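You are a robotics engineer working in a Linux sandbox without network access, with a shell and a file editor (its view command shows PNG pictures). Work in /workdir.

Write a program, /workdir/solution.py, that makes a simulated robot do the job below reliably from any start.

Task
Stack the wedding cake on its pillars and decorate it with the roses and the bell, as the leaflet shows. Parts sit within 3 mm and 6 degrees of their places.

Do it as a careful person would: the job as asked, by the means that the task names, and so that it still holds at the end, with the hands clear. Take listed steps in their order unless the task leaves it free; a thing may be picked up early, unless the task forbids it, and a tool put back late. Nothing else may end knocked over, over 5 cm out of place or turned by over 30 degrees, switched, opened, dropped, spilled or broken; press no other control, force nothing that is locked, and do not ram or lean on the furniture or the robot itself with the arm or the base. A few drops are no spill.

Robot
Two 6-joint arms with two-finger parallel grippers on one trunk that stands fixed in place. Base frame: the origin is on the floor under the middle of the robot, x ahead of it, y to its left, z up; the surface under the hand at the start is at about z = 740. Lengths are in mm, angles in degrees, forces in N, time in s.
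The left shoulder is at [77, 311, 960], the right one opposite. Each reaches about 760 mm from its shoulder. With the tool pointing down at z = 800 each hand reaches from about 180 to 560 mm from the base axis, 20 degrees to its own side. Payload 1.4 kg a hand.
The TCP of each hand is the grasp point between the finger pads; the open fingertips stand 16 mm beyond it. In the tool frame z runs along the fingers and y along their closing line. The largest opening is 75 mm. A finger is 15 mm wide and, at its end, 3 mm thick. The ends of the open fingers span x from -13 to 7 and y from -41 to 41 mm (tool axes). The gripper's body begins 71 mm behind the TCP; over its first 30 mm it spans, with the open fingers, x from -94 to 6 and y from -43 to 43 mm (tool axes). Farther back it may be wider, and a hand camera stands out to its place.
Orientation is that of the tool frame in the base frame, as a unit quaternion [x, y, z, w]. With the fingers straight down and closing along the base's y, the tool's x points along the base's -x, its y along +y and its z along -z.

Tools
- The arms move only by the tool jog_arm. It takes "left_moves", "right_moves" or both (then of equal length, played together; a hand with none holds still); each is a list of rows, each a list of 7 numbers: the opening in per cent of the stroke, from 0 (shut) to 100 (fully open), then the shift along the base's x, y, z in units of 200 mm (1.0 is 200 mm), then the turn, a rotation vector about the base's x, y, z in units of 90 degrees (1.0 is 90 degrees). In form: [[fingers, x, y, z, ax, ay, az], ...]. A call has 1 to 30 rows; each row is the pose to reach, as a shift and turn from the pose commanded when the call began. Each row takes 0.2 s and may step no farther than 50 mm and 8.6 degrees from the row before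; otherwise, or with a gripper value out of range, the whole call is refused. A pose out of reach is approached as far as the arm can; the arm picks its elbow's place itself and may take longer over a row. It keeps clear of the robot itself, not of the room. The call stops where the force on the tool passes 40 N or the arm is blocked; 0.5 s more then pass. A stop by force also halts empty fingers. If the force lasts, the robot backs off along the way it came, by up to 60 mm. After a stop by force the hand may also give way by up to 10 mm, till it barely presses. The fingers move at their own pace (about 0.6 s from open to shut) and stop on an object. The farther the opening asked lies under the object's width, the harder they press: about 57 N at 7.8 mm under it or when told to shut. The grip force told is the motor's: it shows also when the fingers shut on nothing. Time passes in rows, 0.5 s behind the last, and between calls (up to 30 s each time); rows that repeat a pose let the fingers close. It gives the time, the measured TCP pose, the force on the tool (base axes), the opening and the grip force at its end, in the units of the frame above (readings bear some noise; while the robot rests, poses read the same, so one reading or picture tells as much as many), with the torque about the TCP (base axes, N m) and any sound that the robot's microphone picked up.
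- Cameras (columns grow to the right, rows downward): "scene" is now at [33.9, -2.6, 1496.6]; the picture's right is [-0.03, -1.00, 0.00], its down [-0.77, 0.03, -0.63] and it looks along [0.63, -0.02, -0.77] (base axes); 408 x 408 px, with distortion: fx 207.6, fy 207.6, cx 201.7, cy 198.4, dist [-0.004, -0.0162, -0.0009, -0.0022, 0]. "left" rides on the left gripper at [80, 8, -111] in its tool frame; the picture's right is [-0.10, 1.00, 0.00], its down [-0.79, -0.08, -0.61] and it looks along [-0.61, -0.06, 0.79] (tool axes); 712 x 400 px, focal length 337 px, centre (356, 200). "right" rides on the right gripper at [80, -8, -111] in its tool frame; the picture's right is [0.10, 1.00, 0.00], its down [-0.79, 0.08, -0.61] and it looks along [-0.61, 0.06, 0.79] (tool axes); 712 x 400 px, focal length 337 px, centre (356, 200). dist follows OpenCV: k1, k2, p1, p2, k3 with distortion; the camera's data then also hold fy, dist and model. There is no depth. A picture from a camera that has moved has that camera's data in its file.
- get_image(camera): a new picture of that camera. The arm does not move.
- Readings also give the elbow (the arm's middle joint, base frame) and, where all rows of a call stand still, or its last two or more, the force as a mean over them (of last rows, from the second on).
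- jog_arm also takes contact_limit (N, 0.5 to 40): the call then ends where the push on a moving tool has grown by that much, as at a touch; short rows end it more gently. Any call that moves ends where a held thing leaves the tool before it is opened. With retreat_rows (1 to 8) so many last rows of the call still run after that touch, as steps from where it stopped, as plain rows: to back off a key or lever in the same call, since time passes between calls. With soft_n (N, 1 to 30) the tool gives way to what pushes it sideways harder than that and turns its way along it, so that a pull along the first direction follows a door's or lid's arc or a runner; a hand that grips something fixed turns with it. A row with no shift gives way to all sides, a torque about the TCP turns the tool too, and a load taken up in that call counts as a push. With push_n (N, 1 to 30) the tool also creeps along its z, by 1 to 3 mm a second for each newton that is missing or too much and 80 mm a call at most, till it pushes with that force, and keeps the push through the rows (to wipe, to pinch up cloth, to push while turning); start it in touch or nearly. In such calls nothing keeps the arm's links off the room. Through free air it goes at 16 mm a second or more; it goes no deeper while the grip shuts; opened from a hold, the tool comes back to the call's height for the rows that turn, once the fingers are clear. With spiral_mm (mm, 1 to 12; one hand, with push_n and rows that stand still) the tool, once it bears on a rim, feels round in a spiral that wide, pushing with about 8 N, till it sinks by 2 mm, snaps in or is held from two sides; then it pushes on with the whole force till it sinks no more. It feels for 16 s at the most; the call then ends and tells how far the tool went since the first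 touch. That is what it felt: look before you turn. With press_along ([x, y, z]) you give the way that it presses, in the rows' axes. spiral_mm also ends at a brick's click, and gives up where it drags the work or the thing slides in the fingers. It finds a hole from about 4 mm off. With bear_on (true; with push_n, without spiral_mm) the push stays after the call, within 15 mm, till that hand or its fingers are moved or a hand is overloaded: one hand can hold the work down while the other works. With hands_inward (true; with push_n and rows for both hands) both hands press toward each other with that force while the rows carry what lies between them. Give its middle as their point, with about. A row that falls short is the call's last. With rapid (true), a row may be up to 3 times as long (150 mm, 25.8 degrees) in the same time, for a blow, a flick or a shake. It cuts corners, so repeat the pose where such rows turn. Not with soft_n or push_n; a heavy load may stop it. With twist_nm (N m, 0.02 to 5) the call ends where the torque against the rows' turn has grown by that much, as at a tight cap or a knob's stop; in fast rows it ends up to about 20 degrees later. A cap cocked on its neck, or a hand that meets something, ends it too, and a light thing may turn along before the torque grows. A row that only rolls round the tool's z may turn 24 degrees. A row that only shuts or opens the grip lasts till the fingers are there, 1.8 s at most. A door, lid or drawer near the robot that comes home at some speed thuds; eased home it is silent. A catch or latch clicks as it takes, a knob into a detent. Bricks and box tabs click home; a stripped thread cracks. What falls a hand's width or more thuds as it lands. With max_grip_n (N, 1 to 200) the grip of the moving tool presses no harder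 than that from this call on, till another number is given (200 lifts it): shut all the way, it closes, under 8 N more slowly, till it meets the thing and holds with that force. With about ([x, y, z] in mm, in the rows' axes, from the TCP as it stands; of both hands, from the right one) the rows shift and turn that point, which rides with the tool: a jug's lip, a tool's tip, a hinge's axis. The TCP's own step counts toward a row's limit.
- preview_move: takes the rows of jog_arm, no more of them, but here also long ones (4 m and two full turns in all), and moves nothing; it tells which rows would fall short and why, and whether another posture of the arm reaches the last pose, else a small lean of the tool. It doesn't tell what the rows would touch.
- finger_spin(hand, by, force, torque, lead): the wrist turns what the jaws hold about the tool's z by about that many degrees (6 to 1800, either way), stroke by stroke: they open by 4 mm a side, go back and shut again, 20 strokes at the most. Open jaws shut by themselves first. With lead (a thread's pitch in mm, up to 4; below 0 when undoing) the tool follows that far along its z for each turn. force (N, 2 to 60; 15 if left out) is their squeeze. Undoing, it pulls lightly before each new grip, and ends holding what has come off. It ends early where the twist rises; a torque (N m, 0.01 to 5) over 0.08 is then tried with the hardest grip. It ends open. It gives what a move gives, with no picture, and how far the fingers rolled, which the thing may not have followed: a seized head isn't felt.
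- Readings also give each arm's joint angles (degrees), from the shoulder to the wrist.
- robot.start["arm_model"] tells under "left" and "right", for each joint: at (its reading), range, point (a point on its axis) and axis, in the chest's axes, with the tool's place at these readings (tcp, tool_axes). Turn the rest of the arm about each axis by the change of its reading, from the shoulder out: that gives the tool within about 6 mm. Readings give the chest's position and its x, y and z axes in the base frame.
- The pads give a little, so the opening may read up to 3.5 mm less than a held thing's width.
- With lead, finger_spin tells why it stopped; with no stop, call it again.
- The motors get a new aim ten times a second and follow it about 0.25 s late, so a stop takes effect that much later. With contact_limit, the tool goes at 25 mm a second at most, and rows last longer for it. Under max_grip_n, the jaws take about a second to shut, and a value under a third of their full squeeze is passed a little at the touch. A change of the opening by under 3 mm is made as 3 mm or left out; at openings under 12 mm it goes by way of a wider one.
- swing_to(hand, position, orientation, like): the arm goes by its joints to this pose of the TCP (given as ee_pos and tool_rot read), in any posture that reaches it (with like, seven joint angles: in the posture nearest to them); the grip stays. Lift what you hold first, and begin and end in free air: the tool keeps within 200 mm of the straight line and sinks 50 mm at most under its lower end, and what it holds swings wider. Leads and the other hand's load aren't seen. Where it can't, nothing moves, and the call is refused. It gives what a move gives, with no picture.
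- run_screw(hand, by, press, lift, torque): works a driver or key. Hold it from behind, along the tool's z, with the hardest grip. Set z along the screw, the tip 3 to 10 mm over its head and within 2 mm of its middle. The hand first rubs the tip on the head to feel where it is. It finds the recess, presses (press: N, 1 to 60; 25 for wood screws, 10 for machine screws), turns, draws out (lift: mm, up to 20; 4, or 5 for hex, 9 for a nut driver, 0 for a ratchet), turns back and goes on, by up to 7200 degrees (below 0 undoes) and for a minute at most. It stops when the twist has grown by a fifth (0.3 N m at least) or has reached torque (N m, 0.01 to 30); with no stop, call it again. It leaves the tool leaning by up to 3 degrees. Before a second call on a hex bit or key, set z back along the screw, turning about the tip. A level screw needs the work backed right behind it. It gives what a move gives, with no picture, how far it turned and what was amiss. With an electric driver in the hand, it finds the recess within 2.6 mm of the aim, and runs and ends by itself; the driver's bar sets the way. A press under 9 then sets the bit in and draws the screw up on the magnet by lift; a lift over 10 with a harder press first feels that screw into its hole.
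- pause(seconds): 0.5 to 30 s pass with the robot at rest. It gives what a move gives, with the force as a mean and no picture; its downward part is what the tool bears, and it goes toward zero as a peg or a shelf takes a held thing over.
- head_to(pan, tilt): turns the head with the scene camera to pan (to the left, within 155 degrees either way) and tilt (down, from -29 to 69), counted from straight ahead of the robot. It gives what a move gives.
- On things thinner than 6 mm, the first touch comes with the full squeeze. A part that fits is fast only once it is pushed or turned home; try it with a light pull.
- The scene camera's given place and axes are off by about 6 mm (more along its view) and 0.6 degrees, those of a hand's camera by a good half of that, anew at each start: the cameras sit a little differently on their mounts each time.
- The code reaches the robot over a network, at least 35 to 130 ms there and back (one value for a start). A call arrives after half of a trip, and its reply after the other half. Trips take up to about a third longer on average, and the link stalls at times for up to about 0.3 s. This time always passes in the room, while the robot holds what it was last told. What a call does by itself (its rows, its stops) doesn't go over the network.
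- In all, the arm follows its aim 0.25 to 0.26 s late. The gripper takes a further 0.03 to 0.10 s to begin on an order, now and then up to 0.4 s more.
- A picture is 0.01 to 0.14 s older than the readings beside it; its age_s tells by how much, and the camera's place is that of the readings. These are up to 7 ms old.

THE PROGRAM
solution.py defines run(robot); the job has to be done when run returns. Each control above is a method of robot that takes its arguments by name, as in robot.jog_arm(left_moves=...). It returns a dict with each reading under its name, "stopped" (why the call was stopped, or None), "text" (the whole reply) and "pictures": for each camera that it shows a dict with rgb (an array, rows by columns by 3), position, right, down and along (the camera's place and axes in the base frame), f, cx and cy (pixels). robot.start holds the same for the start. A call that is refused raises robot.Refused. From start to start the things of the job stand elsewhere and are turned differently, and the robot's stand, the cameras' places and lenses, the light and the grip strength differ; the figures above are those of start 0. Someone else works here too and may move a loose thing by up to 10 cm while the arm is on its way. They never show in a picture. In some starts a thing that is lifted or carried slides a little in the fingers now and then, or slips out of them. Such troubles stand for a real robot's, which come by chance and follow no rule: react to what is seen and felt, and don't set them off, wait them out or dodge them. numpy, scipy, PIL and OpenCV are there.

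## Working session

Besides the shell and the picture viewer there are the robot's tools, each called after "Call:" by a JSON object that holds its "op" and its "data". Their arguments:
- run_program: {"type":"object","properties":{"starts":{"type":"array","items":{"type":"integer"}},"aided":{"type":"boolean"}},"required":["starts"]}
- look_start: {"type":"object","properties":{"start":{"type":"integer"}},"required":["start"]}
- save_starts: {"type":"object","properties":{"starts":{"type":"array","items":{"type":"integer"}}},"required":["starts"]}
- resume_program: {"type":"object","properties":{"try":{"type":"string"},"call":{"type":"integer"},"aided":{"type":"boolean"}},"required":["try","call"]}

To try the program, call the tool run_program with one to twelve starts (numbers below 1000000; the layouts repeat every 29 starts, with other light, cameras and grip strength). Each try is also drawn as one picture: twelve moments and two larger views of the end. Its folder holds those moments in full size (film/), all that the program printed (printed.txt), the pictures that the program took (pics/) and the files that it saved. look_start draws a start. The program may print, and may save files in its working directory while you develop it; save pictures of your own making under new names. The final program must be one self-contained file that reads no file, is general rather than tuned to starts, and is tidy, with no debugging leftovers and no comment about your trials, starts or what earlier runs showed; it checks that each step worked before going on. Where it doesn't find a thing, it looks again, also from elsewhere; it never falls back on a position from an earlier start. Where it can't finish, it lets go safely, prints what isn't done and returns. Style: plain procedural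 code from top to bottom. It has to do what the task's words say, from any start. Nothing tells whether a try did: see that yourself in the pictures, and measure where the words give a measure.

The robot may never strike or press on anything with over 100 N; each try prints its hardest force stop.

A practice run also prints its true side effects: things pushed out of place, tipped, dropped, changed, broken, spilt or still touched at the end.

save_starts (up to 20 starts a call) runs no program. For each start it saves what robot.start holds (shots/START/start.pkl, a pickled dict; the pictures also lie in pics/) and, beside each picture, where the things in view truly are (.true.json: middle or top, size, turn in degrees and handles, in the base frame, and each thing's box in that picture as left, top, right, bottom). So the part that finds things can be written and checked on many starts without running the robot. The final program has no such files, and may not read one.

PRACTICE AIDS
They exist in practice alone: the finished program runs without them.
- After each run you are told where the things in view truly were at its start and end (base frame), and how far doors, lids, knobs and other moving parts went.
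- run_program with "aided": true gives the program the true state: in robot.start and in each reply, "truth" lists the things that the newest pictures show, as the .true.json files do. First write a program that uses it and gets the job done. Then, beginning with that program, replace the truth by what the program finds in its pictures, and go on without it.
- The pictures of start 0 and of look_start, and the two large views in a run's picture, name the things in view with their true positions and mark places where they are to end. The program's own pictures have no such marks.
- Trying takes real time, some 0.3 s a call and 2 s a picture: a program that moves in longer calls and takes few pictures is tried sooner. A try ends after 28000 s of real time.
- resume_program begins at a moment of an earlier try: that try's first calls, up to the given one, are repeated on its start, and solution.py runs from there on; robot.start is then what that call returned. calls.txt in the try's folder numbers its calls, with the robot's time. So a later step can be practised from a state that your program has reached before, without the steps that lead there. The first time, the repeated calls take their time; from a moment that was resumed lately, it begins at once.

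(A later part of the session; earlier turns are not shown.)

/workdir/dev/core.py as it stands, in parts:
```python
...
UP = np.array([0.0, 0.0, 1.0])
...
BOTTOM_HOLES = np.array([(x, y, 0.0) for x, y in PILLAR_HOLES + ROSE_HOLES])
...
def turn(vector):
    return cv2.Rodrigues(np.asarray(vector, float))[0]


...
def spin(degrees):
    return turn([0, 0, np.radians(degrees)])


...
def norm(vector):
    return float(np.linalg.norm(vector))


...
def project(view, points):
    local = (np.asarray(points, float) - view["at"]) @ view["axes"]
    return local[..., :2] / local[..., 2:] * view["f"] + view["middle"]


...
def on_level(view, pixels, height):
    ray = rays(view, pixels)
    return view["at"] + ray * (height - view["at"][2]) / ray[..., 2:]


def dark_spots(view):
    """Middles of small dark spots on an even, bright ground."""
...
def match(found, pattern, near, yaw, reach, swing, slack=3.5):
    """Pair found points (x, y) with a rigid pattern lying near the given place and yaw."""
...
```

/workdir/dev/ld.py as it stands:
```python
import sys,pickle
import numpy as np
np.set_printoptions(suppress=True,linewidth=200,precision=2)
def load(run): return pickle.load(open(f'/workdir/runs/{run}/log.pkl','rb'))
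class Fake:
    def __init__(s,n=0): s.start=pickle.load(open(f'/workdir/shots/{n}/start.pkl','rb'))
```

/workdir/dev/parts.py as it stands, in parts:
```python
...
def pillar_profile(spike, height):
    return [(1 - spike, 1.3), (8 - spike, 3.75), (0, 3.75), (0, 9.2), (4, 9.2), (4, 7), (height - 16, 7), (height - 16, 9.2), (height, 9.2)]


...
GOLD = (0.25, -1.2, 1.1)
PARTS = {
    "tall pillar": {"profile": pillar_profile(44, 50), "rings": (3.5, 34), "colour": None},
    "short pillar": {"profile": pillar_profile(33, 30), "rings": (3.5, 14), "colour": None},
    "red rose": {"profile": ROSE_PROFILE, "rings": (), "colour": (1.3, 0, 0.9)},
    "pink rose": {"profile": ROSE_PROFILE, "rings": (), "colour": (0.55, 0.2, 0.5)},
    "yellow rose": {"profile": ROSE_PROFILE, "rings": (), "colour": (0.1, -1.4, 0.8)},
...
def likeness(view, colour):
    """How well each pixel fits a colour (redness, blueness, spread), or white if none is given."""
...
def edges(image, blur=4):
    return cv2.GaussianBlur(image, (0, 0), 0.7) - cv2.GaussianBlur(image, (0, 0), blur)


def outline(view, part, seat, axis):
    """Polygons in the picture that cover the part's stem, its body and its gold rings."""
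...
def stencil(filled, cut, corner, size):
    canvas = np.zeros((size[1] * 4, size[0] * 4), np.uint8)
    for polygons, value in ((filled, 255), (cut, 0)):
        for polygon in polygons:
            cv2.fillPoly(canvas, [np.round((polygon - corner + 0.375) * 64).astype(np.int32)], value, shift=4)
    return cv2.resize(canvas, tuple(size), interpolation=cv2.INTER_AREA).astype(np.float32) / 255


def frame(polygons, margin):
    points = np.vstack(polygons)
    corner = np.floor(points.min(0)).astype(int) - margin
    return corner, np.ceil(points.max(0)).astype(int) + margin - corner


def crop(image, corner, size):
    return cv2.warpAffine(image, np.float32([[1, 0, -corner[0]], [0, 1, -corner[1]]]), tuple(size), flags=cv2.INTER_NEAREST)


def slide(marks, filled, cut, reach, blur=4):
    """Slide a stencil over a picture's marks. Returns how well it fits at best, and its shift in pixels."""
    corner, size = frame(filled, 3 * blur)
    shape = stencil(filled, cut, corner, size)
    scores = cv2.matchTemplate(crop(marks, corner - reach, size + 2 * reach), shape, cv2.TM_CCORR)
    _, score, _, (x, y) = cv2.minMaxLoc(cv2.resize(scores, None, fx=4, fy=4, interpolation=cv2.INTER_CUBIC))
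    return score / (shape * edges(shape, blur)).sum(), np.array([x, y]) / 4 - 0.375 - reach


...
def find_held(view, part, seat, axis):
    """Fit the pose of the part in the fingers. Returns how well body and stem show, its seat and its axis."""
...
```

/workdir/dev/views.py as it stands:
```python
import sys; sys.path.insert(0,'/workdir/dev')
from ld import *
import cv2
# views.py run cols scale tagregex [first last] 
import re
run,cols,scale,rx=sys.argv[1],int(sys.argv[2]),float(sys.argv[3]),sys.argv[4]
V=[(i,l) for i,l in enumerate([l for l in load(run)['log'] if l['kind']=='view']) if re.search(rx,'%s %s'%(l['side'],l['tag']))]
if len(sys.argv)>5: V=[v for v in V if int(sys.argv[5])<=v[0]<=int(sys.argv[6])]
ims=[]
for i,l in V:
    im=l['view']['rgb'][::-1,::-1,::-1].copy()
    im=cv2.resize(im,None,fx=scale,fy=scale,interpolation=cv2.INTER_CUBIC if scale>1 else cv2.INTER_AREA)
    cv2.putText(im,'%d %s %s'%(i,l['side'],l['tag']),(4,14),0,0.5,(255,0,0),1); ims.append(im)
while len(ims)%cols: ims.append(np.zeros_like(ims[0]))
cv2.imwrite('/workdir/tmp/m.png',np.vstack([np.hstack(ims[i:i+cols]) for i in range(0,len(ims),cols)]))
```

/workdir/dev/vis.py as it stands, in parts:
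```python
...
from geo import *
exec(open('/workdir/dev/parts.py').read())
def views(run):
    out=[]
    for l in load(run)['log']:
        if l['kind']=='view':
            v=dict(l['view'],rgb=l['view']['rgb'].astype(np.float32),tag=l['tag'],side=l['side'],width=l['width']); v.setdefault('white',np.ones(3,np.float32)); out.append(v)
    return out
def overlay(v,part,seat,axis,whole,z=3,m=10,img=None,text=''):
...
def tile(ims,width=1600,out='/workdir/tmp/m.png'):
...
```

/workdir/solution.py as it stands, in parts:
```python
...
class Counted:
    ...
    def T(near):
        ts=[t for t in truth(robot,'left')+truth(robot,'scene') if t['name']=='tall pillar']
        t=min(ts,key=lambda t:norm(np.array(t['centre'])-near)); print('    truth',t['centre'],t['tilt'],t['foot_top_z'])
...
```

Call:
{"op": "resume_program", "data": {"try": "010_start0", "call": 32, "aided": true}}

```text
start 0: the program ran to its end; ended at 159 s after 113 calls; force stops 0; side effects: none; picture: runs/019_start0/film.png
truly, at the start (base frame, mm): bottom tier middle [407.0, -27.0, 778.0], turned -91.0 degrees; middle tier middle [357.0, 212.0, 773.0], turned -93.0 degrees; top tier middle [365.0, -219.0, 768.0], turned -110.0 degrees; bell topper middle [486.0, -406.0, 778.0], turned -105.0 degrees; tall pillar middle [593.0, 307.0, 793.0], turned -83.0 degrees; short pillar middle [539.0, 300.0, 788.0], turned -83.0 degrees; tall pillar middle [599.0, 255.0, 793.0], turned -83.0 degrees; short pillar middle [546.0, 248.0, 788.0], turned -83.0 degrees; tall pillar middle [606.0, 204.0, 793.0], turned -83.0 degrees; short pillar middle [552.0, 197.0, 788.0], turned -83.0 degrees; tall pillar middle [612.0, 152.0, 793.0], turned -83.0 degrees; short pillar middle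 [559.0, 145.0, 788.0], turned -83.0 degrees; rose pick middle [575.0, -306.0, 770.0], turned -105.0 degrees; rose pick middle [502.0, -348.0, 770.0], turned -105.0 degrees; rose pick middle [533.0, -232.0, 770.0], turned -105.0 degrees; rose pick middle [560.0, -364.0, 770.0], turned -105.0 degrees
truly, at the end (base frame, mm): bottom tier middle [407.0, -27.0, 778.0], turned -91.0 degrees; middle tier middle [357.0, 212.0, 773.0], turned -93.0 degrees; top tier middle [365.0, -219.0, 768.0], turned -110.0 degrees; bell topper middle [486.0, -406.0, 778.0], turned -105.0 degrees; tall pillar middle [373.0, -58.0, 820.0], turned -112.0 degrees; tall pillar middle [582.0, -65.0, 749.0], turned -90.0 degrees; tall pillar middle [411.0, -36.0, 826.0], turned -131.0 degrees; tall pillar middle [612.0, 152.0, 793.0], turned -83.0 degrees; short pillar middle [559.0, 145.0, 788.0], turned -83.0 degrees; rose pick middle [575.0, -306.0, 770.0], turned -105.0 degrees; rose pick middle [502.0, -348.0, 770.0], turned -105.0 degrees; rose pick middle [533.0, -232.0, 770.0], turned -105.0 degrees; rose pick middle [560.0, -364.0, 770.0], turned -105.0 degrees; rose pick middle [591.0, -248.0, 770.0], turned -105.0 degrees; rose pick middle [518.0, -290.0, 770.0], turned -105.0 degrees; rose rack middle [539.0, -327.0, 755.0], turned -105.0 degrees
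 0.33 [600.03 211.12 790.  ]
left [-0.14 -1.5   0.66] 0.39 [597.   211.97 790.  ]
w 17.1 [16.49  1.59 19.1 ]
left [-0.45  0.23  1.69]
held [0.27 0.65] loc [17.21 -0.37 21.99] ax [-38.31   1.07 -42.6 ] tip [599.27 209.63 803.95] [335.9   25.32]
    truth [607.0, 205.0, 853.0] 2 [805.0, 900.0]
over [0.32 0.69] loc [17.11 -0.35 22.05] ax [-38.51   1.27 -42.41] tip [439.69 -56.23 845.02] [335.59  25.25]
over [0.23 0.47] loc [18.45 -0.23 21.04] ax [-40.33   1.52 -40.68] tip [438.29 -52.62 825.05] [334.29  19.22]
left [-0.29 -1.31  0.75] tier [408.34 -26.68 816.18] -0.4846952731660867 2 hole [440.56 -59.46 816.18]
over [0.22 0.55] loc [18.76 -0.17 21.35] ax [-41.68   1.56 -39.29] tip [439.47 -55.03 823.61] [333.84  15.96]
    truth [445.0, -62.0, 869.0] 3 [821.0, 916.0]
h 2 left [-0.24  1.4  -1.58] F [ 1.7 -2.1 -0.5]
h -6 left [-2.36  2.38 -7.16] F [-4.4  3.9  1.1]
h -14 left [ -4.81   6.15 -12.37] F [-2.   2.2  2.7]
    truth [449.0, -68.0, 863.0] 5 [815.0, 911.0]
    truth [449.0, -68.0, 922.0] 5 [875.0, 970.0]
left [-1.7   1.41 -2.16] 0.38 [585.91 313.63 790.  ]
left [ 0.66 -0.68  1.36] 0.55 [583.61 315.15 790.  ]
w 17.9 [18.24 -0.35 26.67]
left [0.04 0.87 0.12]
held [0.25 0.69] loc [19.25 -0.65 27.18] ax [-33.72   0.69 -46.32] tip [582.98 314.18 807.77] [337.15  25.07]
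    truth [592.0, 308.0, 855.0] 2 [808.0, 902.0]
over [0.31 0.56] loc [18.27 -0.64 27.94] ax [-32.72   1.17 -47.02] tip [378.94 -54.86 846.49] [337.    28.81]
over [0.31 0.68] loc [18.22 -0.58 27.89] ax [-32.48   1.3  -47.19] tip [375.08 -54.2  824.78] [336.99  29.33]
left [ 0.88 -0.4   1.27] tier [408.08 -27.57 817.49] -0.6580145609536094 4 hole [375.21 -59.69 817.49]
over [0.32 0.71] loc [18.16 -0.59 28.1 ] ax [-32.64   1.45 -47.07] tip [374.83 -55.53 826.8 ] [336.7   29.15]
left [0.92 0.51 0.05] tier [408.22 -27.43 817.56] -0.7407147386229673 2 hole [375.3  -59.5  817.56]
    truth [410.0, -38.0, 826.0] 89 [814.0, 839.0]
h 2 left [-0.39  0.36 -0.23] F [-0.7  0.5  0.5]
h -6 left [ 0.42  1.31 -0.48] F [-0.5 -0.2  0.7]
h -14 left [ 0.67  1.85 -0.25] F [-0.7  0.3  1.4]
h -30 left [-1.02  3.68 -8.22] F [ 0.3 -1.5  3.6]
h -43 left [ -1.94   5.55 -17.6 ] F [-2.5  2.2  7. ]
    truth [375.0, -61.0, 839.0] 5 [791.0, 886.0]
f 2 left [ -2.43   5.44 -16.07] F [-4.7  3.2  7.9]
    truth [375.0, -61.0, 838.0] 5 [790.0, 886.0]
STOP fell short
f 4 left [ -1.92   5.64 -15.59] F [-2.7  2.8  9. ]
    truth [375.0, -61.0, 838.0] 5 [790.0, 886.0]
STOP fell short
    truth [373.0, -58.0, 820.0] 0 [773.0, 867.0]
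```

```bash
cd /workdir; cat runs/019_start0/printed.txt | head -36;  python3 dev/views.py 019_start0 4 0.56 'over|in|after'
```

```text
left [-1.34 -1.71  0.04] 0.51 [593.54 262.33 790.  ]
left [2.32 0.15 4.  ] 0.55 [592.12 263.16 790.  ]
w 17.4 [15.91 -1.02 28.67]
left [0.03 1.05 1.31]
held [0.31 0.65] loc [17.46 -0.98 28.83] ax [-29.15   1.09 -49.32] tip [590.29 262.53 806.81] [337.62  35.9 ]
    truth [599.0, 257.0, 854.0] 2 [807.0, 901.0]
over [0.31 0.52] loc [16.54 -0.77 29.56] ax [-28.09   1.61 -49.92] tip [443.5    4.56 845.51] [337.79  39.32]
left [ 0.1  -0.24  0.59] tier [408.67 -26.02 815.68] -0.8519912192588012 2 hole [441.65   5.99 815.68]
over [0.3  0.62] loc [16.47 -0.79 29.73] ax [-28.16   1.78 -49.87] tip [442.27   6.26 826.54] [337.5  39.3]
left [-0.28  0.16 -1.54] tier [408.27 -26.59 815.07] -0.8134670936054975 5 hole [441.23   5.45 815.07]
over [0.29 0.61] loc [16.29 -0.91 29.92] ax [-27.95   2.02 -49.98] tip [441.71   5.05 823.76] [336.99  40.02]
left [0.01 0.17 0.87] tier [408.42 -26.75 815.86] -0.808607832360109 5 hole [441.38   5.29 815.86]
    truth [443.0, 2.0, 867.0] 0 [820.0, 914.0]
h 2 left [ 0.18  0.14 -1.84] F [-1.3  1.4  0.5]
h -6 left [-4.63  2.47 -7.35] F [ 1.  -1.   2.2]
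h -14 left [ -7.86   7.3  -13.87] F [-0.9  0.9  3.9]
    truth [449.0, -3.0, 863.0] 4 [815.0, 911.0]
    truth [447.0, -1.0, 921.0] 5 [873.0, 969.0]
left [-1.57  0.79 -3.27] 0.33 [600.03 211.12 790.  ]
left [-0.14 -1.5   0.66] 0.39 [597.   211.97 790.  ]
w 17.1 [16.49  1.59 19.1 ]
left [-0.45  0.23  1.69]
held [0.27 0.65] loc [17.21 -0.37 21.99] ax [-38.31   1.07 -42.6 ] tip [599.27 209.63 803.95] [335.9   25.32]
    truth [607.0, 205.0, 853.0] 2 [805.0, 900.0]
over [0.32 0.69] loc [17.11 -0.35 22.05] ax [-38.51   1.27 -42.41] tip [439.69 -56.23 845.02] [335.59  25.25]
over [0.23 0.47] loc [18.45 -0.23 21.04] ax [-40.33   1.52 -40.68] tip [438.29 -52.62 825.05] [334.29  19.22]
left [-0.29 -1.31  0.75] tier [408.34 -26.68 816.18] -0.4846952731660867 2 hole [440.56 -59.46 816.18]
over [0.22 0.55] loc [18.76 -0.17 21.35] ax [-41.68   1.56 -39.29] tip [439.47 -55.03 823.61] [333.84  15.96]
    truth [445.0, -62.0, 869.0] 3 [821.0, 916.0]
h 2 left [-0.24  1.4  -1.58] F [ 1.7 -2.1 -0.5]
h -6 left [-2.36  2.38 -7.16] F [-4.4  3.9  1.1]
h -14 left [ -4.81   6.15 -12.37] F [-2.   2.2  2.7]
    truth [449.0, -68.0, 863.0] 5 [815.0, 911.0]
    truth [449.0, -68.0, 922.0] 5 [875.0, 970.0]
left [-1.7   1.41 -2.16] 0.38 [585.91 313.63 790.  ]
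left [ 0.66 -0.68  1.36] 0.55 [583.61 315.15 790.  ]
```

View /workdir/tmp/m.png

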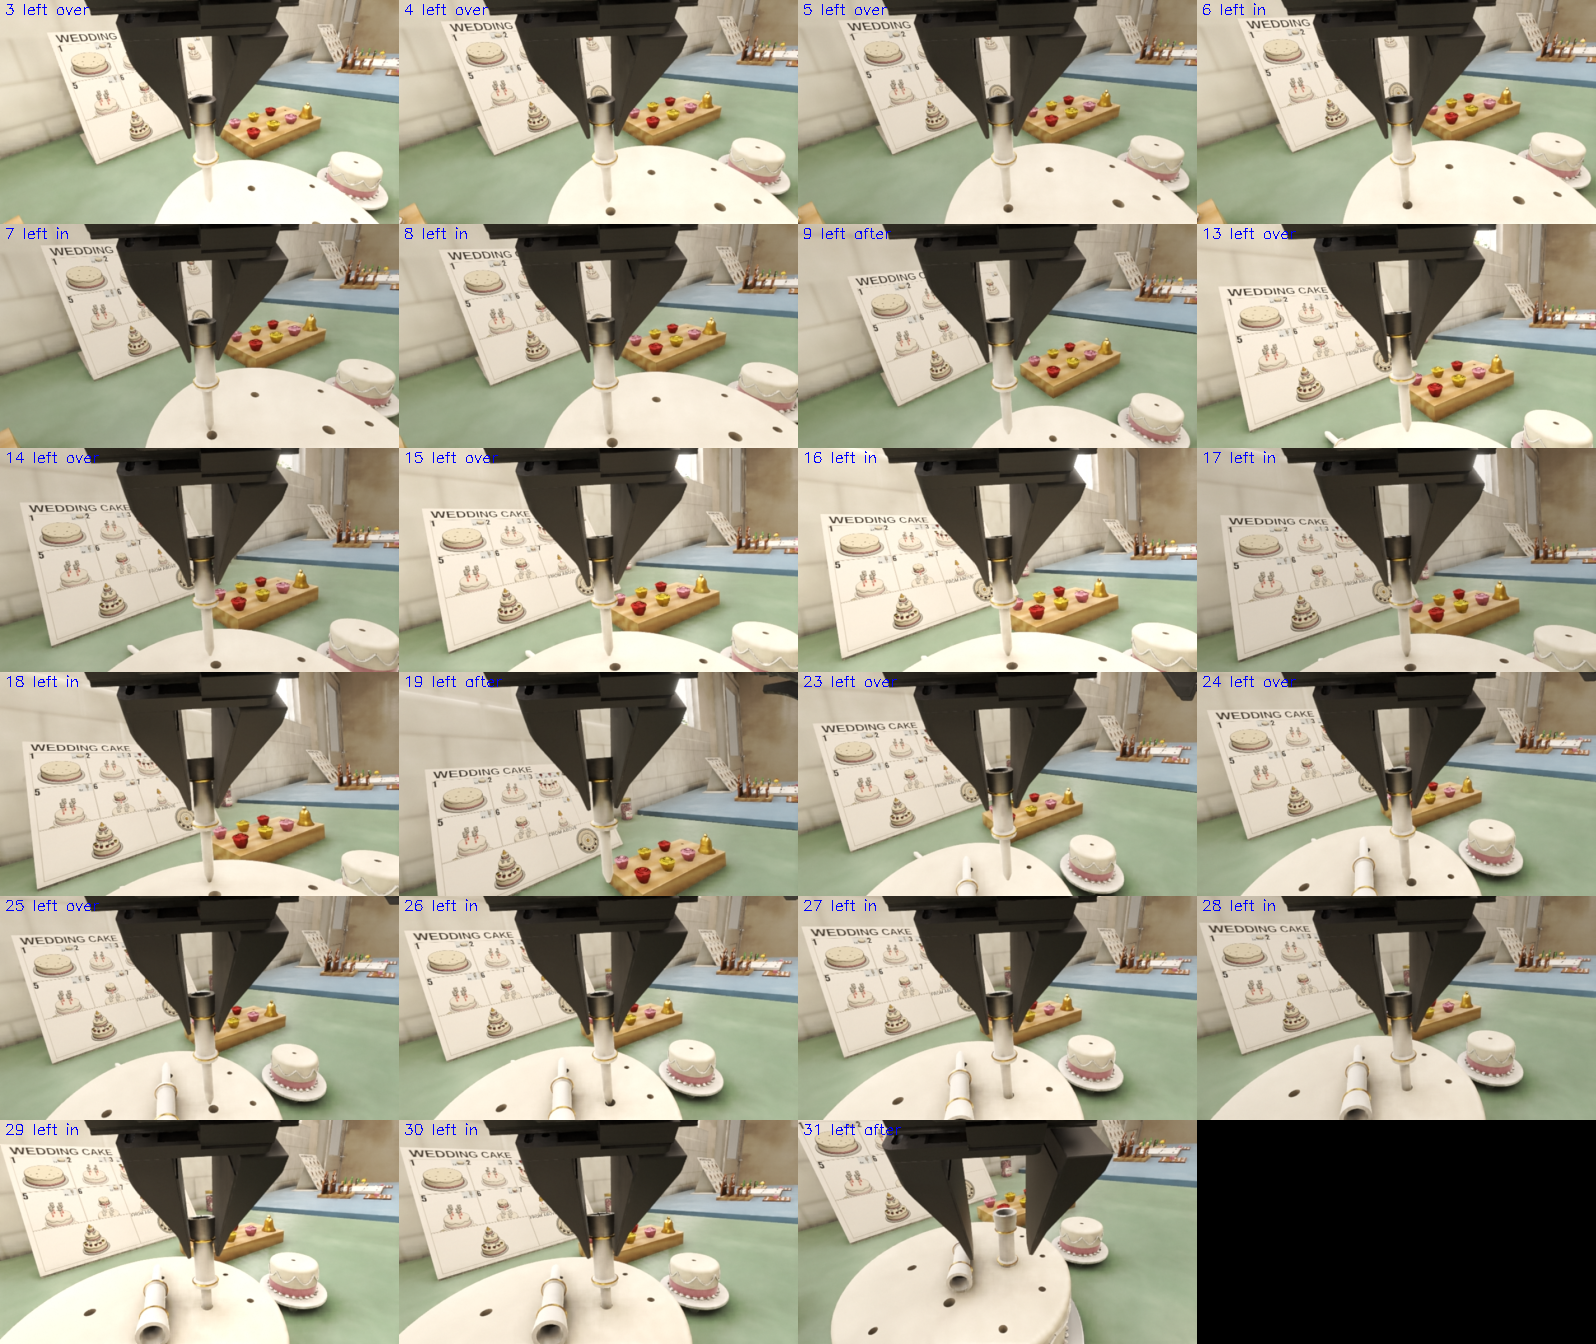

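```bash
cd /workdir; cat >> dev/vis.py <<'E'
def pnp(v,cake,yaw):
    spots=dark_spots(v); m=match(on_level(v,spots,816.5),BOTTOM_HOLES,cake,yaw,15,10)
    seen,which=np.array(m[0]).T; H=BOTTOM_HOLES[which]@spin(yaw).T+cake
    def mk(x): return dict(v,at=v['at']+x[:3],axes=turn(np.radians(x[3:]))@v['axes'])
    f=least_squares(lambda x:np.r_[(project(mk(x),H)-spots[seen]).ravel()/.3,x/[3,3,2,.4,.4,.6]],np.zeros(6))
    print('pnp',len(seen),f.x,np.abs(f.fun[:-6]).max()*.3)
    return mk(f.x)
def marked(v,pts,c,size,z=6):
    corner=np.round(c).astype(int)-np.array(size)//2
    big=cv2.resize(crop(v['rgb'],corner,np.array(size)),None,fx=z,fy=z,interpolation=cv2.INTER_CUBIC).clip(0,255).astype(np.uint8)[...,::-1].copy()
    for p in pts: cv2.circle(big,tuple(np.round(((p-corner+.5)*z-.5)*16).astype(int).tolist()),16,(255,0,0),-1,shift=4)
    return big[::-1,::-1].copy()
E
cat > tmp/a.py <<'E'
exec(open('/workdir/dev/vis.py').read())
V=views('019_start0'); ims=[]
cake=np.array([407,-27,816.5]); yaw=-0.8
a=np.linspace(0,2*np.pi,28,endpoint=False); C=np.c_[np.cos(a),np.sin(a),0*a]
def circ(v,seat,hr): return np.vstack([project(v,seat+h*UP+r*C) for h,r in hr])
v=pnp(V[31],cake,yaw); seat=cake+spin(yaw)@BOTTOM_HOLES[2]
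ims.append(marked(v,circ(v,seat,[(0,9.2),(3.5,9.8),(34,9.8),(50,9.2),(50,6.5)]),project(v,seat+25*UP),(60,130),8))
v=pnp(V[5],cake,yaw); seat=np.array([443,2,864.])
ims.append(marked(v,circ(v,seat,[(-44,1),(-36,3.75),(0,9.2),(3.5,9.8),(34,9.8),(50,9.2)]),project(v,seat+3*UP),(70,230),5))
v=V[2]; ims.append(marked(v,[],np.array([338,60]),(50,90),10))
tile(ims)
E
python3 tmp/a.py
```

```text
pnp 5 [-1.99 -0.07 -0.87  0.03  0.01 -0.14] 0.04085889401741838
pnp 5 [-0.97  0.01  0.3  -0.12  0.07 -0.09] 0.033122727030587384
```

View /workdir/tmp/m.png

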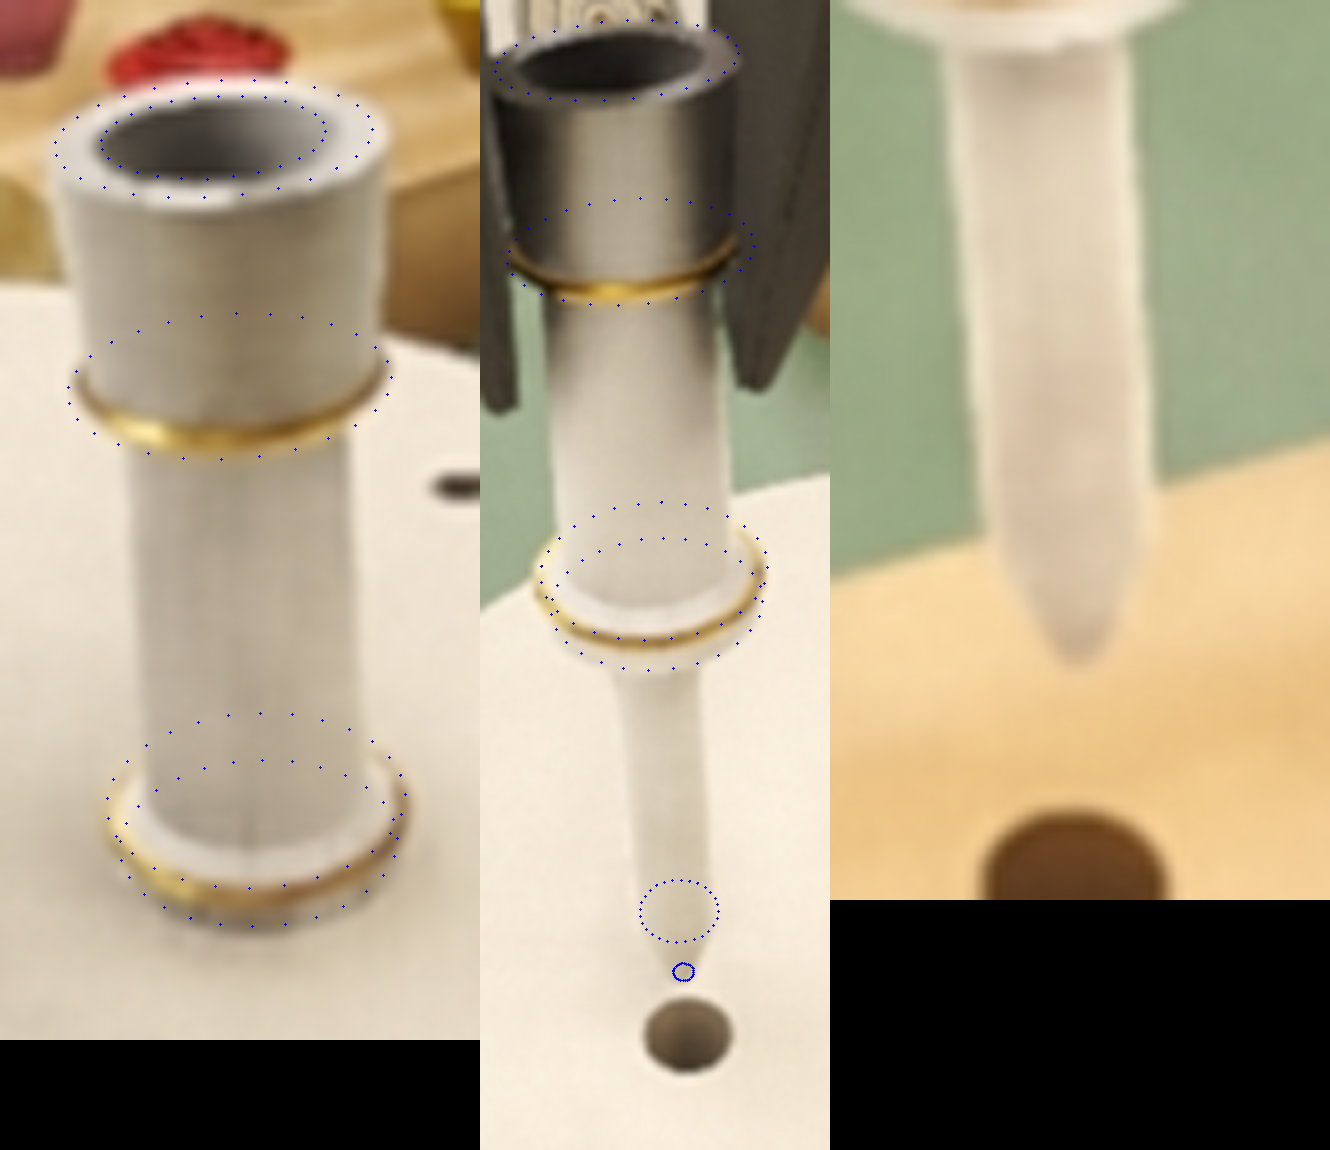

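```bash
cd /workdir; python3 - <<'E'
s=open('dev/parts.py').read()
a=s.index("    return [(1 - spike"); b=s.index("\n",a)
s=s[:a]+"    return [(-spike, 1.0), (7 - spike, 3.6), (0, 3.6), (0, 9.4), (3, 9.4), (3, 7), (height - 15, 7), (height - 15, 9.4), (height, 9.4)]"+s[b:]
s=s.replace("(3.5, 34)","(3.0, 35.3)").replace("(3.5, 14)","(3.0, 15.3)")
open('dev/parts.py','w').write(s)
E
cat > tmp/a.py <<'E'
exec(open('/workdir/dev/vis.py').read())
V=views('019_start0'); ims=[]
cake=np.array([407,-27,816.5]); yaw=-0.8; P=PARTS['tall pillar']
for ids,loc,ax,tr in (([2,3,4,5,6],[15.9,-1,28.7],[-29,1,-49.3],(443,2,867)),([12,13,14,15,16],[16.5,1.6,19.1],[-38.3,1,-42.6],(445,-62,869)),([22,23,24,25,26],[18.2,-.35,26.7],[-33.7,.7,-46.3],None)):
  for i in ids:
    v=V[i]
    if i in (5,25): v=pnp(v,cake,yaw)
    p,r=v['tool']
    if i in (5,25): r=v['axes']@V[i]['axes'].T@r; p=v['at']+v['axes']@V[i]['axes'].T@(p-V[i]['at']); v['tool']=(p,r)
    s,se,a=find_held(v,P,p+r@np.array(loc),r@np.array(ax)/norm(ax))
    print(i,np.round(s,2),r.T@(se-p),r.T@a*57.3,'tip loc',r.T@(se-44*a-p),'centre',se+3*a,a*57.3,tr)
    ims.append(overlay(v,P,se,a,True,z=2,text=str(i)))
tile(ims)
E
python3 tmp/a.py
```

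```text
2 [0.19 0.68] [20.26 -0.46 28.82] [-31.4    2.03 -47.89] tip loc [44.38 -2.02 65.59] centre [588.91 264.03 851.4 ] [ 3.81  1.6  57.15] (443, 2, 867)
3 [0.32 0.55] [14.93 -1.18 33.37] [-27.66   2.01 -50.14] tip loc [36.16 -2.73 71.88] centre [445.46   3.18 889.02] [-0.55  1.88 57.27] (443, 2, 867)
4 [0.3  0.64] [14.9  -1.04 33.31] [-27.48   2.36 -50.23] tip loc [36.   -2.85 71.87] centre [444.67   4.28 870.2 ] [-0.03  1.1  57.29] (443, 2, 867)
pnp 5 [-0.97  0.01  0.3  -0.12  0.07 -0.09] 0.033122727030587384
5 [0.18 0.72] [22.74 -0.34 26.24] [-32.91   1.71 -46.88] tip loc [48.01 -1.65 62.24] centre [435.37  10.16 870.13] [ 4.25 -3.45 57.04] (443, 2, 867)
6 [0.18 0.73] [20.85 -0.97 28.1 ] [-32.12   1.59 -47.42] tip loc [45.52 -2.19 64.52] centre [438.28   8.84 864.63] [ 3.5  -3.49 57.09] (443, 2, 867)
12 [0.13 0.68] [21.27  0.42 13.86] [-43.36   0.98 -37.45] tip loc [54.56 -0.33 42.61] centre [591.33 212.09 853.24] [ 7.23  0.52 56.84] (445, -62, 869)
13 [0.13 0.23] [20.47  4.38 21.19] [-40.06   0.71 -40.97] tip loc [51.23  3.83 52.64] centre [440.88 -50.8  889.5 ] [ 1.79 -1.91 57.24] (445, -62, 869)
14 [0.15 0.57] [24.62 -2.75 17.12] [-42.53   1.13 -38.38] tip loc [57.28 -3.62 46.59] centre [433.04 -51.44 869.71] [ 4.38 -4.14 56.98] (445, -62, 869)
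15 [0.18 0.48] [23.42 -4.33 16.94] [-40.37   6.27 -40.18] tip loc [54.42 -9.14 47.79] centre [433.38 -55.02 869.34] [ 3.59  3.16 57.1 ] (445, -62, 869)
16 [0.15 0.34] [20.66  4.99 21.12] [-40.12  -0.24 -40.91] tip loc [51.47  5.18 52.54] centre [443.37 -52.8  864.38] [-3.16  0.25 57.21] (445, -62, 869)
22 [0.1  0.53] [18.23  6.11 30.33] [-31.8   -0.97 -47.66] tip loc [42.64  6.85 66.93] centre [586.71 321.21 851.77] [-1.81 -0.63 57.27] None
23 [0.24 0.47] [22.53 -5.81 24.68] [-34.08   4.78 -45.82] tip loc [48.7  -9.48 59.86] centre [371.1  -54.41 892.51] [ 2.95  2.7  57.16] None
24 [0.19 0.42] [17.72  4.49 30.21] [-31.98  -2.11 -47.5 ] tip loc [42.28  6.11 66.68] centre [379.54 -51.22 869.24] [-2.69 -1.8  57.21] None
pnp 2 [-1.04  0.63 -0.59  0.07  0.07 -0.1 ] 0.008983897455095757
25 [0.18 0.48] [24.34  3.2  26.08] [-39.3   -1.37 -41.68] tip loc [54.52  4.26 58.08] centre [371.66 -48.43 870.2 ] [ 5.03 -7.74 56.55] None
26 [0.15 0.73] [20.93 -0.26 27.65] [-34.59   2.46 -45.62] tip loc [47.49 -2.15 62.68] centre [374.25 -53.43 864.3 ] [ 2.98 -0.76 57.22] None
```

View /workdir/tmp/m.png

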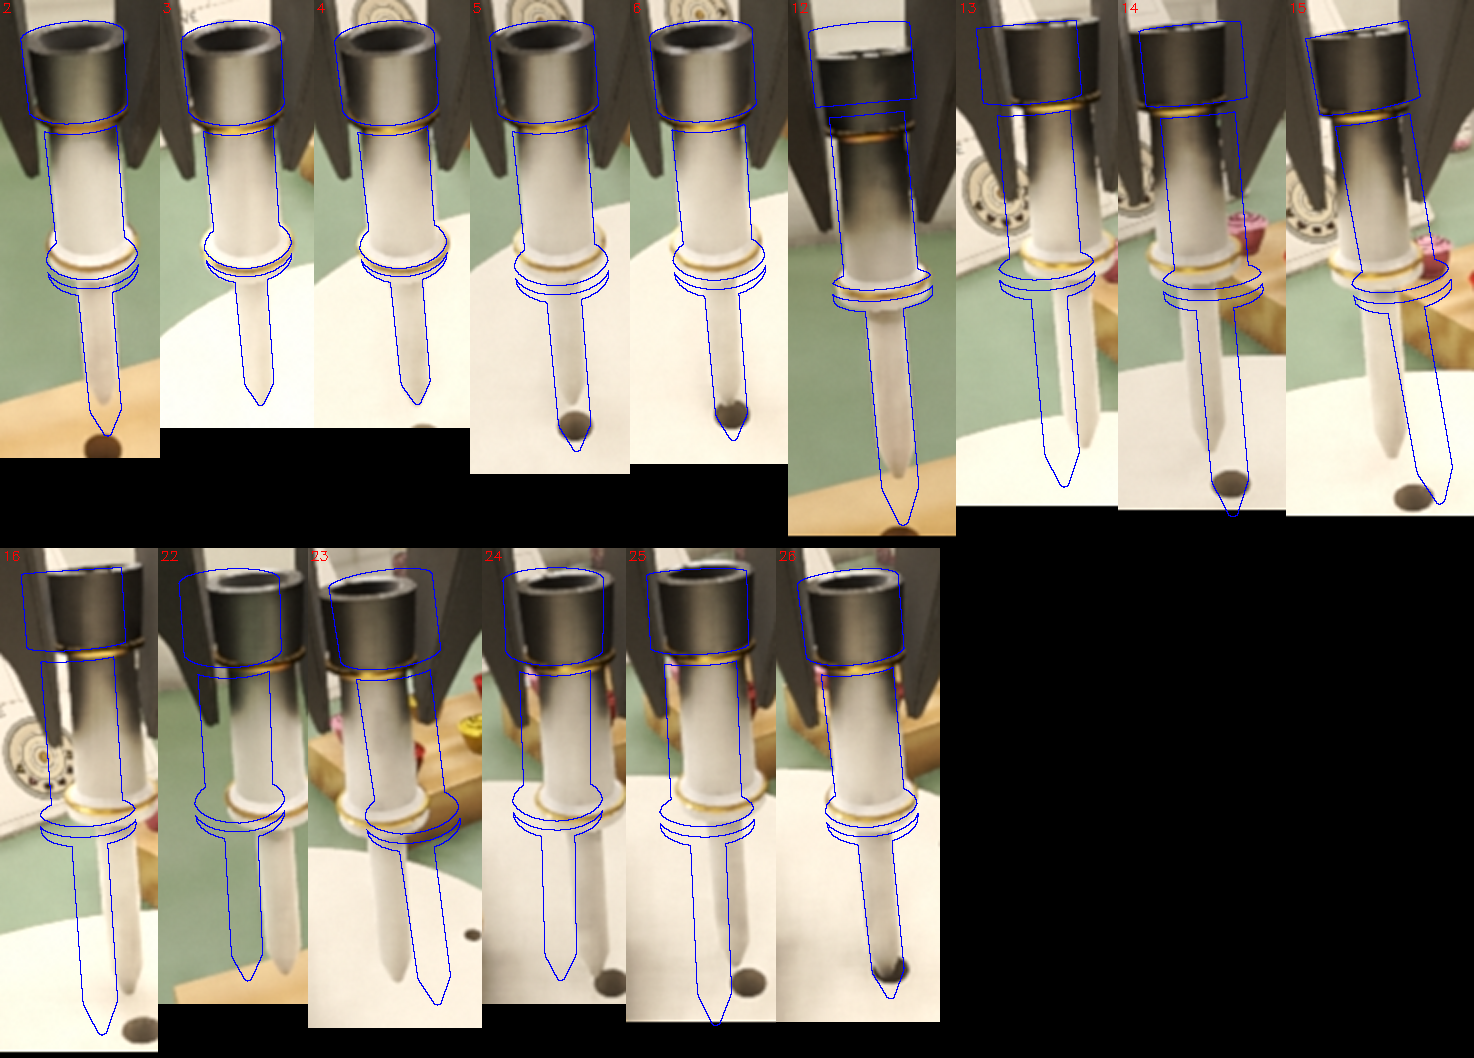

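```bash
cd /workdir; python3 - <<'E'
s=open('dev/parts.py').read()
a=s.index("def slide(")
s=s[:a]+'''def slide(marks, filled, cut, reach, blur):
    """How well a stencil fits a picture's marks at each shift up to reach (pixels)."""
    corner, size = frame(filled, 3 * blur)
    shape = stencil(filled, cut, corner, size)
    piece = crop(marks, corner - reach, size + 2 * reach)
    scores = [cv2.matchTemplate(layer, shape, cv2.TM_CCORR) for layer in cv2.split(piece)]
    return (scores[0] if len(scores) == 1 else np.linalg.norm(scores, axis=0)) / (shape * edges(shape, blur)).sum()


def peak(scores):
    _, score, _, (x, y) = cv2.minMaxLoc(cv2.resize(scores, None, fx=8, fy=8, interpolation=cv2.INTER_CUBIC))
    return score, (np.array([x, y]) + 0.5) / 8 - len(scores) / 2


def marks_of(view, colour, blur):
    """A picture's edges in one colour, worked out once."""
    key = ("marks", colour, blur)
    if key not in view:
        view[key] = edges(likeness(view, colour), blur)
    return view[key]


def features(view, part, seat, axis, reach):
    """Heights along the part of what shows best on it, each with its scores for shifts up to reach."""
    shape = outline(view, part, seat, axis)
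    if part["rings"]:
        return [(height, slide(marks_of(view, GOLD, 2), [ring], [], reach, 2)) for height, ring in zip(part["rings"], shape["rings"])]
    return [(part["profile"][-1][0] / 2, slide(marks_of(view, part["colour"], 4), shape["body"], [], reach, 4))]


def find_standing(view, part, seat, reach):
    """Look for an upright part within reach (mm) of a place. Returns how well it shows, and its place."""
    middle = UP * part["profile"][-1][0] / 2
    for distance in (reach, 3):
        pixels = int(distance * view["f"] / norm(seat - view["at"])) + 2
        scores = np.mean([cv2.dilate(found, np.ones((3, 1))) if part["rings"] else found for _, found in features(view, part, seat, UP, pixels)], axis=0)
        if part["rings"]:
            scores += 0.4 * slide(marks_of(view, None, 4), outline(view, part, seat, UP)["body"], [], pixels, 4)
        score, step = peak(scores)
        seat = on_level(view, project(view, seat + middle) + step, seat[2] + middle[2]) - middle
    return score, seat


def find_held(view, part, grip):
    """Fit the part's seat and axis in the tool's frame, starting from grip. Returns how well it shows, and the new grip."""
    place, rot = view["tool"]
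    tip = part["profile"][0][0]

    def posed(x):
        swing = turn(np.radians([x[3], x[4], 0]))
        return swing @ grip[0] + x[:3], swing @ grip[1]

    def pixel(x, height):
        seat, axis = posed(x)
        return project(view, place + rot @ (seat + height * axis))

    def fitted(x, seen):
        return least_squares(lambda x: np.r_[np.ravel([(pixel(x, h) - at) / 0.4 for h, at in seen]), x / [2.5, 1.5, 2.5, 2, 2]], x).x

    x = np.zeros(5)
    found = features(view, part, place + rot @ grip[0], rot @ grip[1], 28)
    _, step = peak(sum(cv2.GaussianBlur(cv2.dilate(scores, np.ones((9 if part["rings"] else 1, 1))), (0, 0), 1) for _, scores in found))
    x = fitted(x, [(height, pixel(x, height) + step) for height, _ in found])
    for reach in (7, 3):
        seat, axis = posed(x)
        peaks = [(height, *peak(scores)) for height, scores in features(view, part, place + rot @ seat, rot @ axis, reach)]
        seen = [(height, pixel(x, height) + step) for height, _, step in peaks]
        x = fitted(x, seen)
    seat, axis = posed(x)
    shape = outline(view, part, place + rot @ seat, rot @ axis)
    colours = edges(np.maximum(view["rgb"], 0.6 * cv2.medianBlur(view["rgb"], 5).max(2, keepdims=True) * (len(part["rings"]) > 0)), 3)
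    contrast, step = peak(slide(colours, shape["stem"], shape["body"], 6, 3))
    print("   ", np.round([p[1] for p in peaks], 2), round(contrast), step)
    x = fitted(x, seen + [(tip, pixel(x, tip) + step)])
    return min(score for _, score, _ in peaks), posed(x)
'''
open('dev/parts.py','w').write(s)
E
cat > tmp/a.py <<'E'
exec(open('/workdir/dev/vis.py').read())
V=views('019_start0'); ims=[]
cake=np.array([407,-27,816.5]); yaw=-0.8; P=PARTS['tall pillar']
for ids,loc,ax,tr in (([2,3,4,5,6],[15.9,-1,28.7],[-29,1,-49.3],(443,2,867)),([12,13,14,15,16],[16.5,1.6,19.1],[-38.3,1,-42.6],(445,-62,869)),([22,23,24,25,26],[18.2,-.35,26.7],[-33.7,.7,-46.3],None)):
  for i in ids:
    v=V[i]; p,r=v['tool']
    s,g=find_held(v,P,(np.array(loc),np.array(ax)/norm(ax))); se,a=p+r@g[0],r@g[1]
    print(i,np.round(s,2),g[0],g[1]*57.3,'tip loc',g[0]-44*g[1],'centre',se+3*a,a*57.3,tr)
    ims.append(overlay(v,P,se,a,True,z=2,text=str(i)))
for i,seat in [(0,(599,255,790)),(1,(599,255,790)),(10,(606,204,790)),(11,(606,204,790)),(20,(593,307,790)),(21,(593,307,790)),(31,(375,-59.5,816.5))]:
    s,seat=find_standing(V[i],P,np.array(seat,float),20); print(i,round(s,2),seat, round(find_standing(V[i],PARTS['short pillar'],seat,20)[0],2))
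    ims.append(overlay(V[i],P,seat,UP,False,z=2,text=str(i)))
tile(ims)
E
python3 tmp/a.py
```

```text
    [0.24 0.36] 49 [0.44 3.69]
2 0.24 [15.33 -1.14 31.03] [-24.84   1.8  -51.6 ] tip loc [34.41 -2.53 70.65] centre [593.81 262.88 851.92] [-3.72  2.06 57.14] (443, 2, 867)
    [0.26 0.36] 32 [-0.44 -0.94]
3 0.26 [15.05 -1.27 32.63] [-27.57   1.45 -50.21] tip loc [36.21 -2.39 71.19] centre [445.01   3.4  889.6 ] [-1.    1.52 57.27] (443, 2, 867)
    [0.26 0.35] 46 [-0.81 -1.19]
4 0.26 [14.92 -1.24 32.82] [-27.63   1.4  -50.18] tip loc [36.14 -2.32 71.35] centre [444.32   4.24 870.6 ] [-0.53  0.27 57.3 ] (443, 2, 867)
    [0.25 0.34] 44 [-0.56 -1.19]
5 0.25 [14.93 -1.26 32.79] [-27.66   1.63 -50.16] tip loc [36.17 -2.51 71.31] centre [443.41   3.51 867.92] [-0.58  0.37 57.3 ] (443, 2, 867)
    [0.26 0.35] 41 [0.31 6.31]
6 0.26 [15.46 -1.02 29.92] [-23.35   1.93 -52.29] tip loc [33.39 -2.5  70.07] centre [442.12   5.53 865.67] [-3.98  3.21 57.07] (443, 2, 867)
    [0.35 0.25] 42 [-3.19 -6.31]
12 0.25 [13.89 -0.63 27.03] [-38.88   0.36 -42.09] tip loc [43.75 -0.9  59.35] centre [605.16 209.82 848.41] [ 0.77  0.45 57.29] (445, -62, 869)
    [0.36 0.31] 48 [1.56 5.31]
13 0.31 [14.18 -0.73 25.21] [-32.46   1.57 -47.2 ] tip loc [39.1  -1.94 61.45] centre [442.85 -59.11 890.58] [-5.16  5.08 56.84] (445, -62, 869)
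    [0.36 0.3 ] 13 [-4.44  0.69]
14 0.3 [13.95 -1.62 26.24] [-35.35   2.44 -45.03] tip loc [41.09 -3.5  60.82] centre [444.16 -59.23 870.08] [-2.27  3.16 57.17] (445, -62, 869)
    [0.36 0.31] 17 [1.81 6.31]
15 0.31 [14.25 -0.67 24.9 ] [-31.84   1.09 -47.63] tip loc [38.7  -1.5  61.47] centre [444.4  -59.83 870.12] [-8.39  6.46 56.31] (445, -62, 869)
    [0.34 0.31] 17 [1.81 5.31]
16 0.31 [14.   -0.71 25.44] [-32.26   1.33 -47.34] tip loc [38.78 -1.73 61.79] centre [445.18 -61.76 866.07] [-9.8   7.99 55.89] (445, -62, 869)
    [0.28 0.27] 51 [-0.69  4.19]
22 0.27 [16.66 -0.6  30.05] [-29.12   1.85 -49.31] tip loc [39.02 -2.02 67.91] centre [587.01 314.6  852.92] [-4.66  2.49 57.06] None
    [0.31 0.34] 39 [-1.31 -3.19]
23 0.31 [16.5  -0.69 31.7 ] [-33.41   1.47 -46.53] tip loc [42.16 -1.82 67.43] centre [381.15 -56.37 890.48] [ 0.09  0.77 57.29] None
    [0.3  0.33] 59 [-0.44 -0.44]
24 0.3 [16.49 -0.65 31.15] [-31.83   1.97 -47.61] tip loc [40.93 -2.16 67.71] centre [377.54 -55.97 869.08] [-0.19  1.44 57.28] None
    [0.3  0.34] 65 [-0.19 -0.69]
25 0.3 [16.5  -0.72 31.19] [-31.96   1.96 -47.52] tip loc [41.04 -2.22 67.68] centre [377.33 -57.58 871.19] [-0.07  0.88 57.29] None
    [0.28 0.32] 59 [-1.44 -6.31]
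26 0.28 [16.5  -0.67 32.2 ] [-35.18   1.41 -45.21] tip loc [43.52 -1.75 66.91] centre [378.74 -57.82 863.03] [ 2.84 -2.02 57.19] None
0 0.36 [592.17 262.69 790.  ] 0.24
1 0.47 [591.75 263.24 790.  ] 0.28
10 0.31 [597.7  211.47 790.  ] 0.29
11 0.34 [592.84 212.73 790.  ] 0.27
20 0.31 [583.97 313.93 790.  ] 0.28
21 0.4 [583.18 315.22 790.  ] 0.3
31 0.25 [377.4  -59.79 816.5 ] 0.14
```

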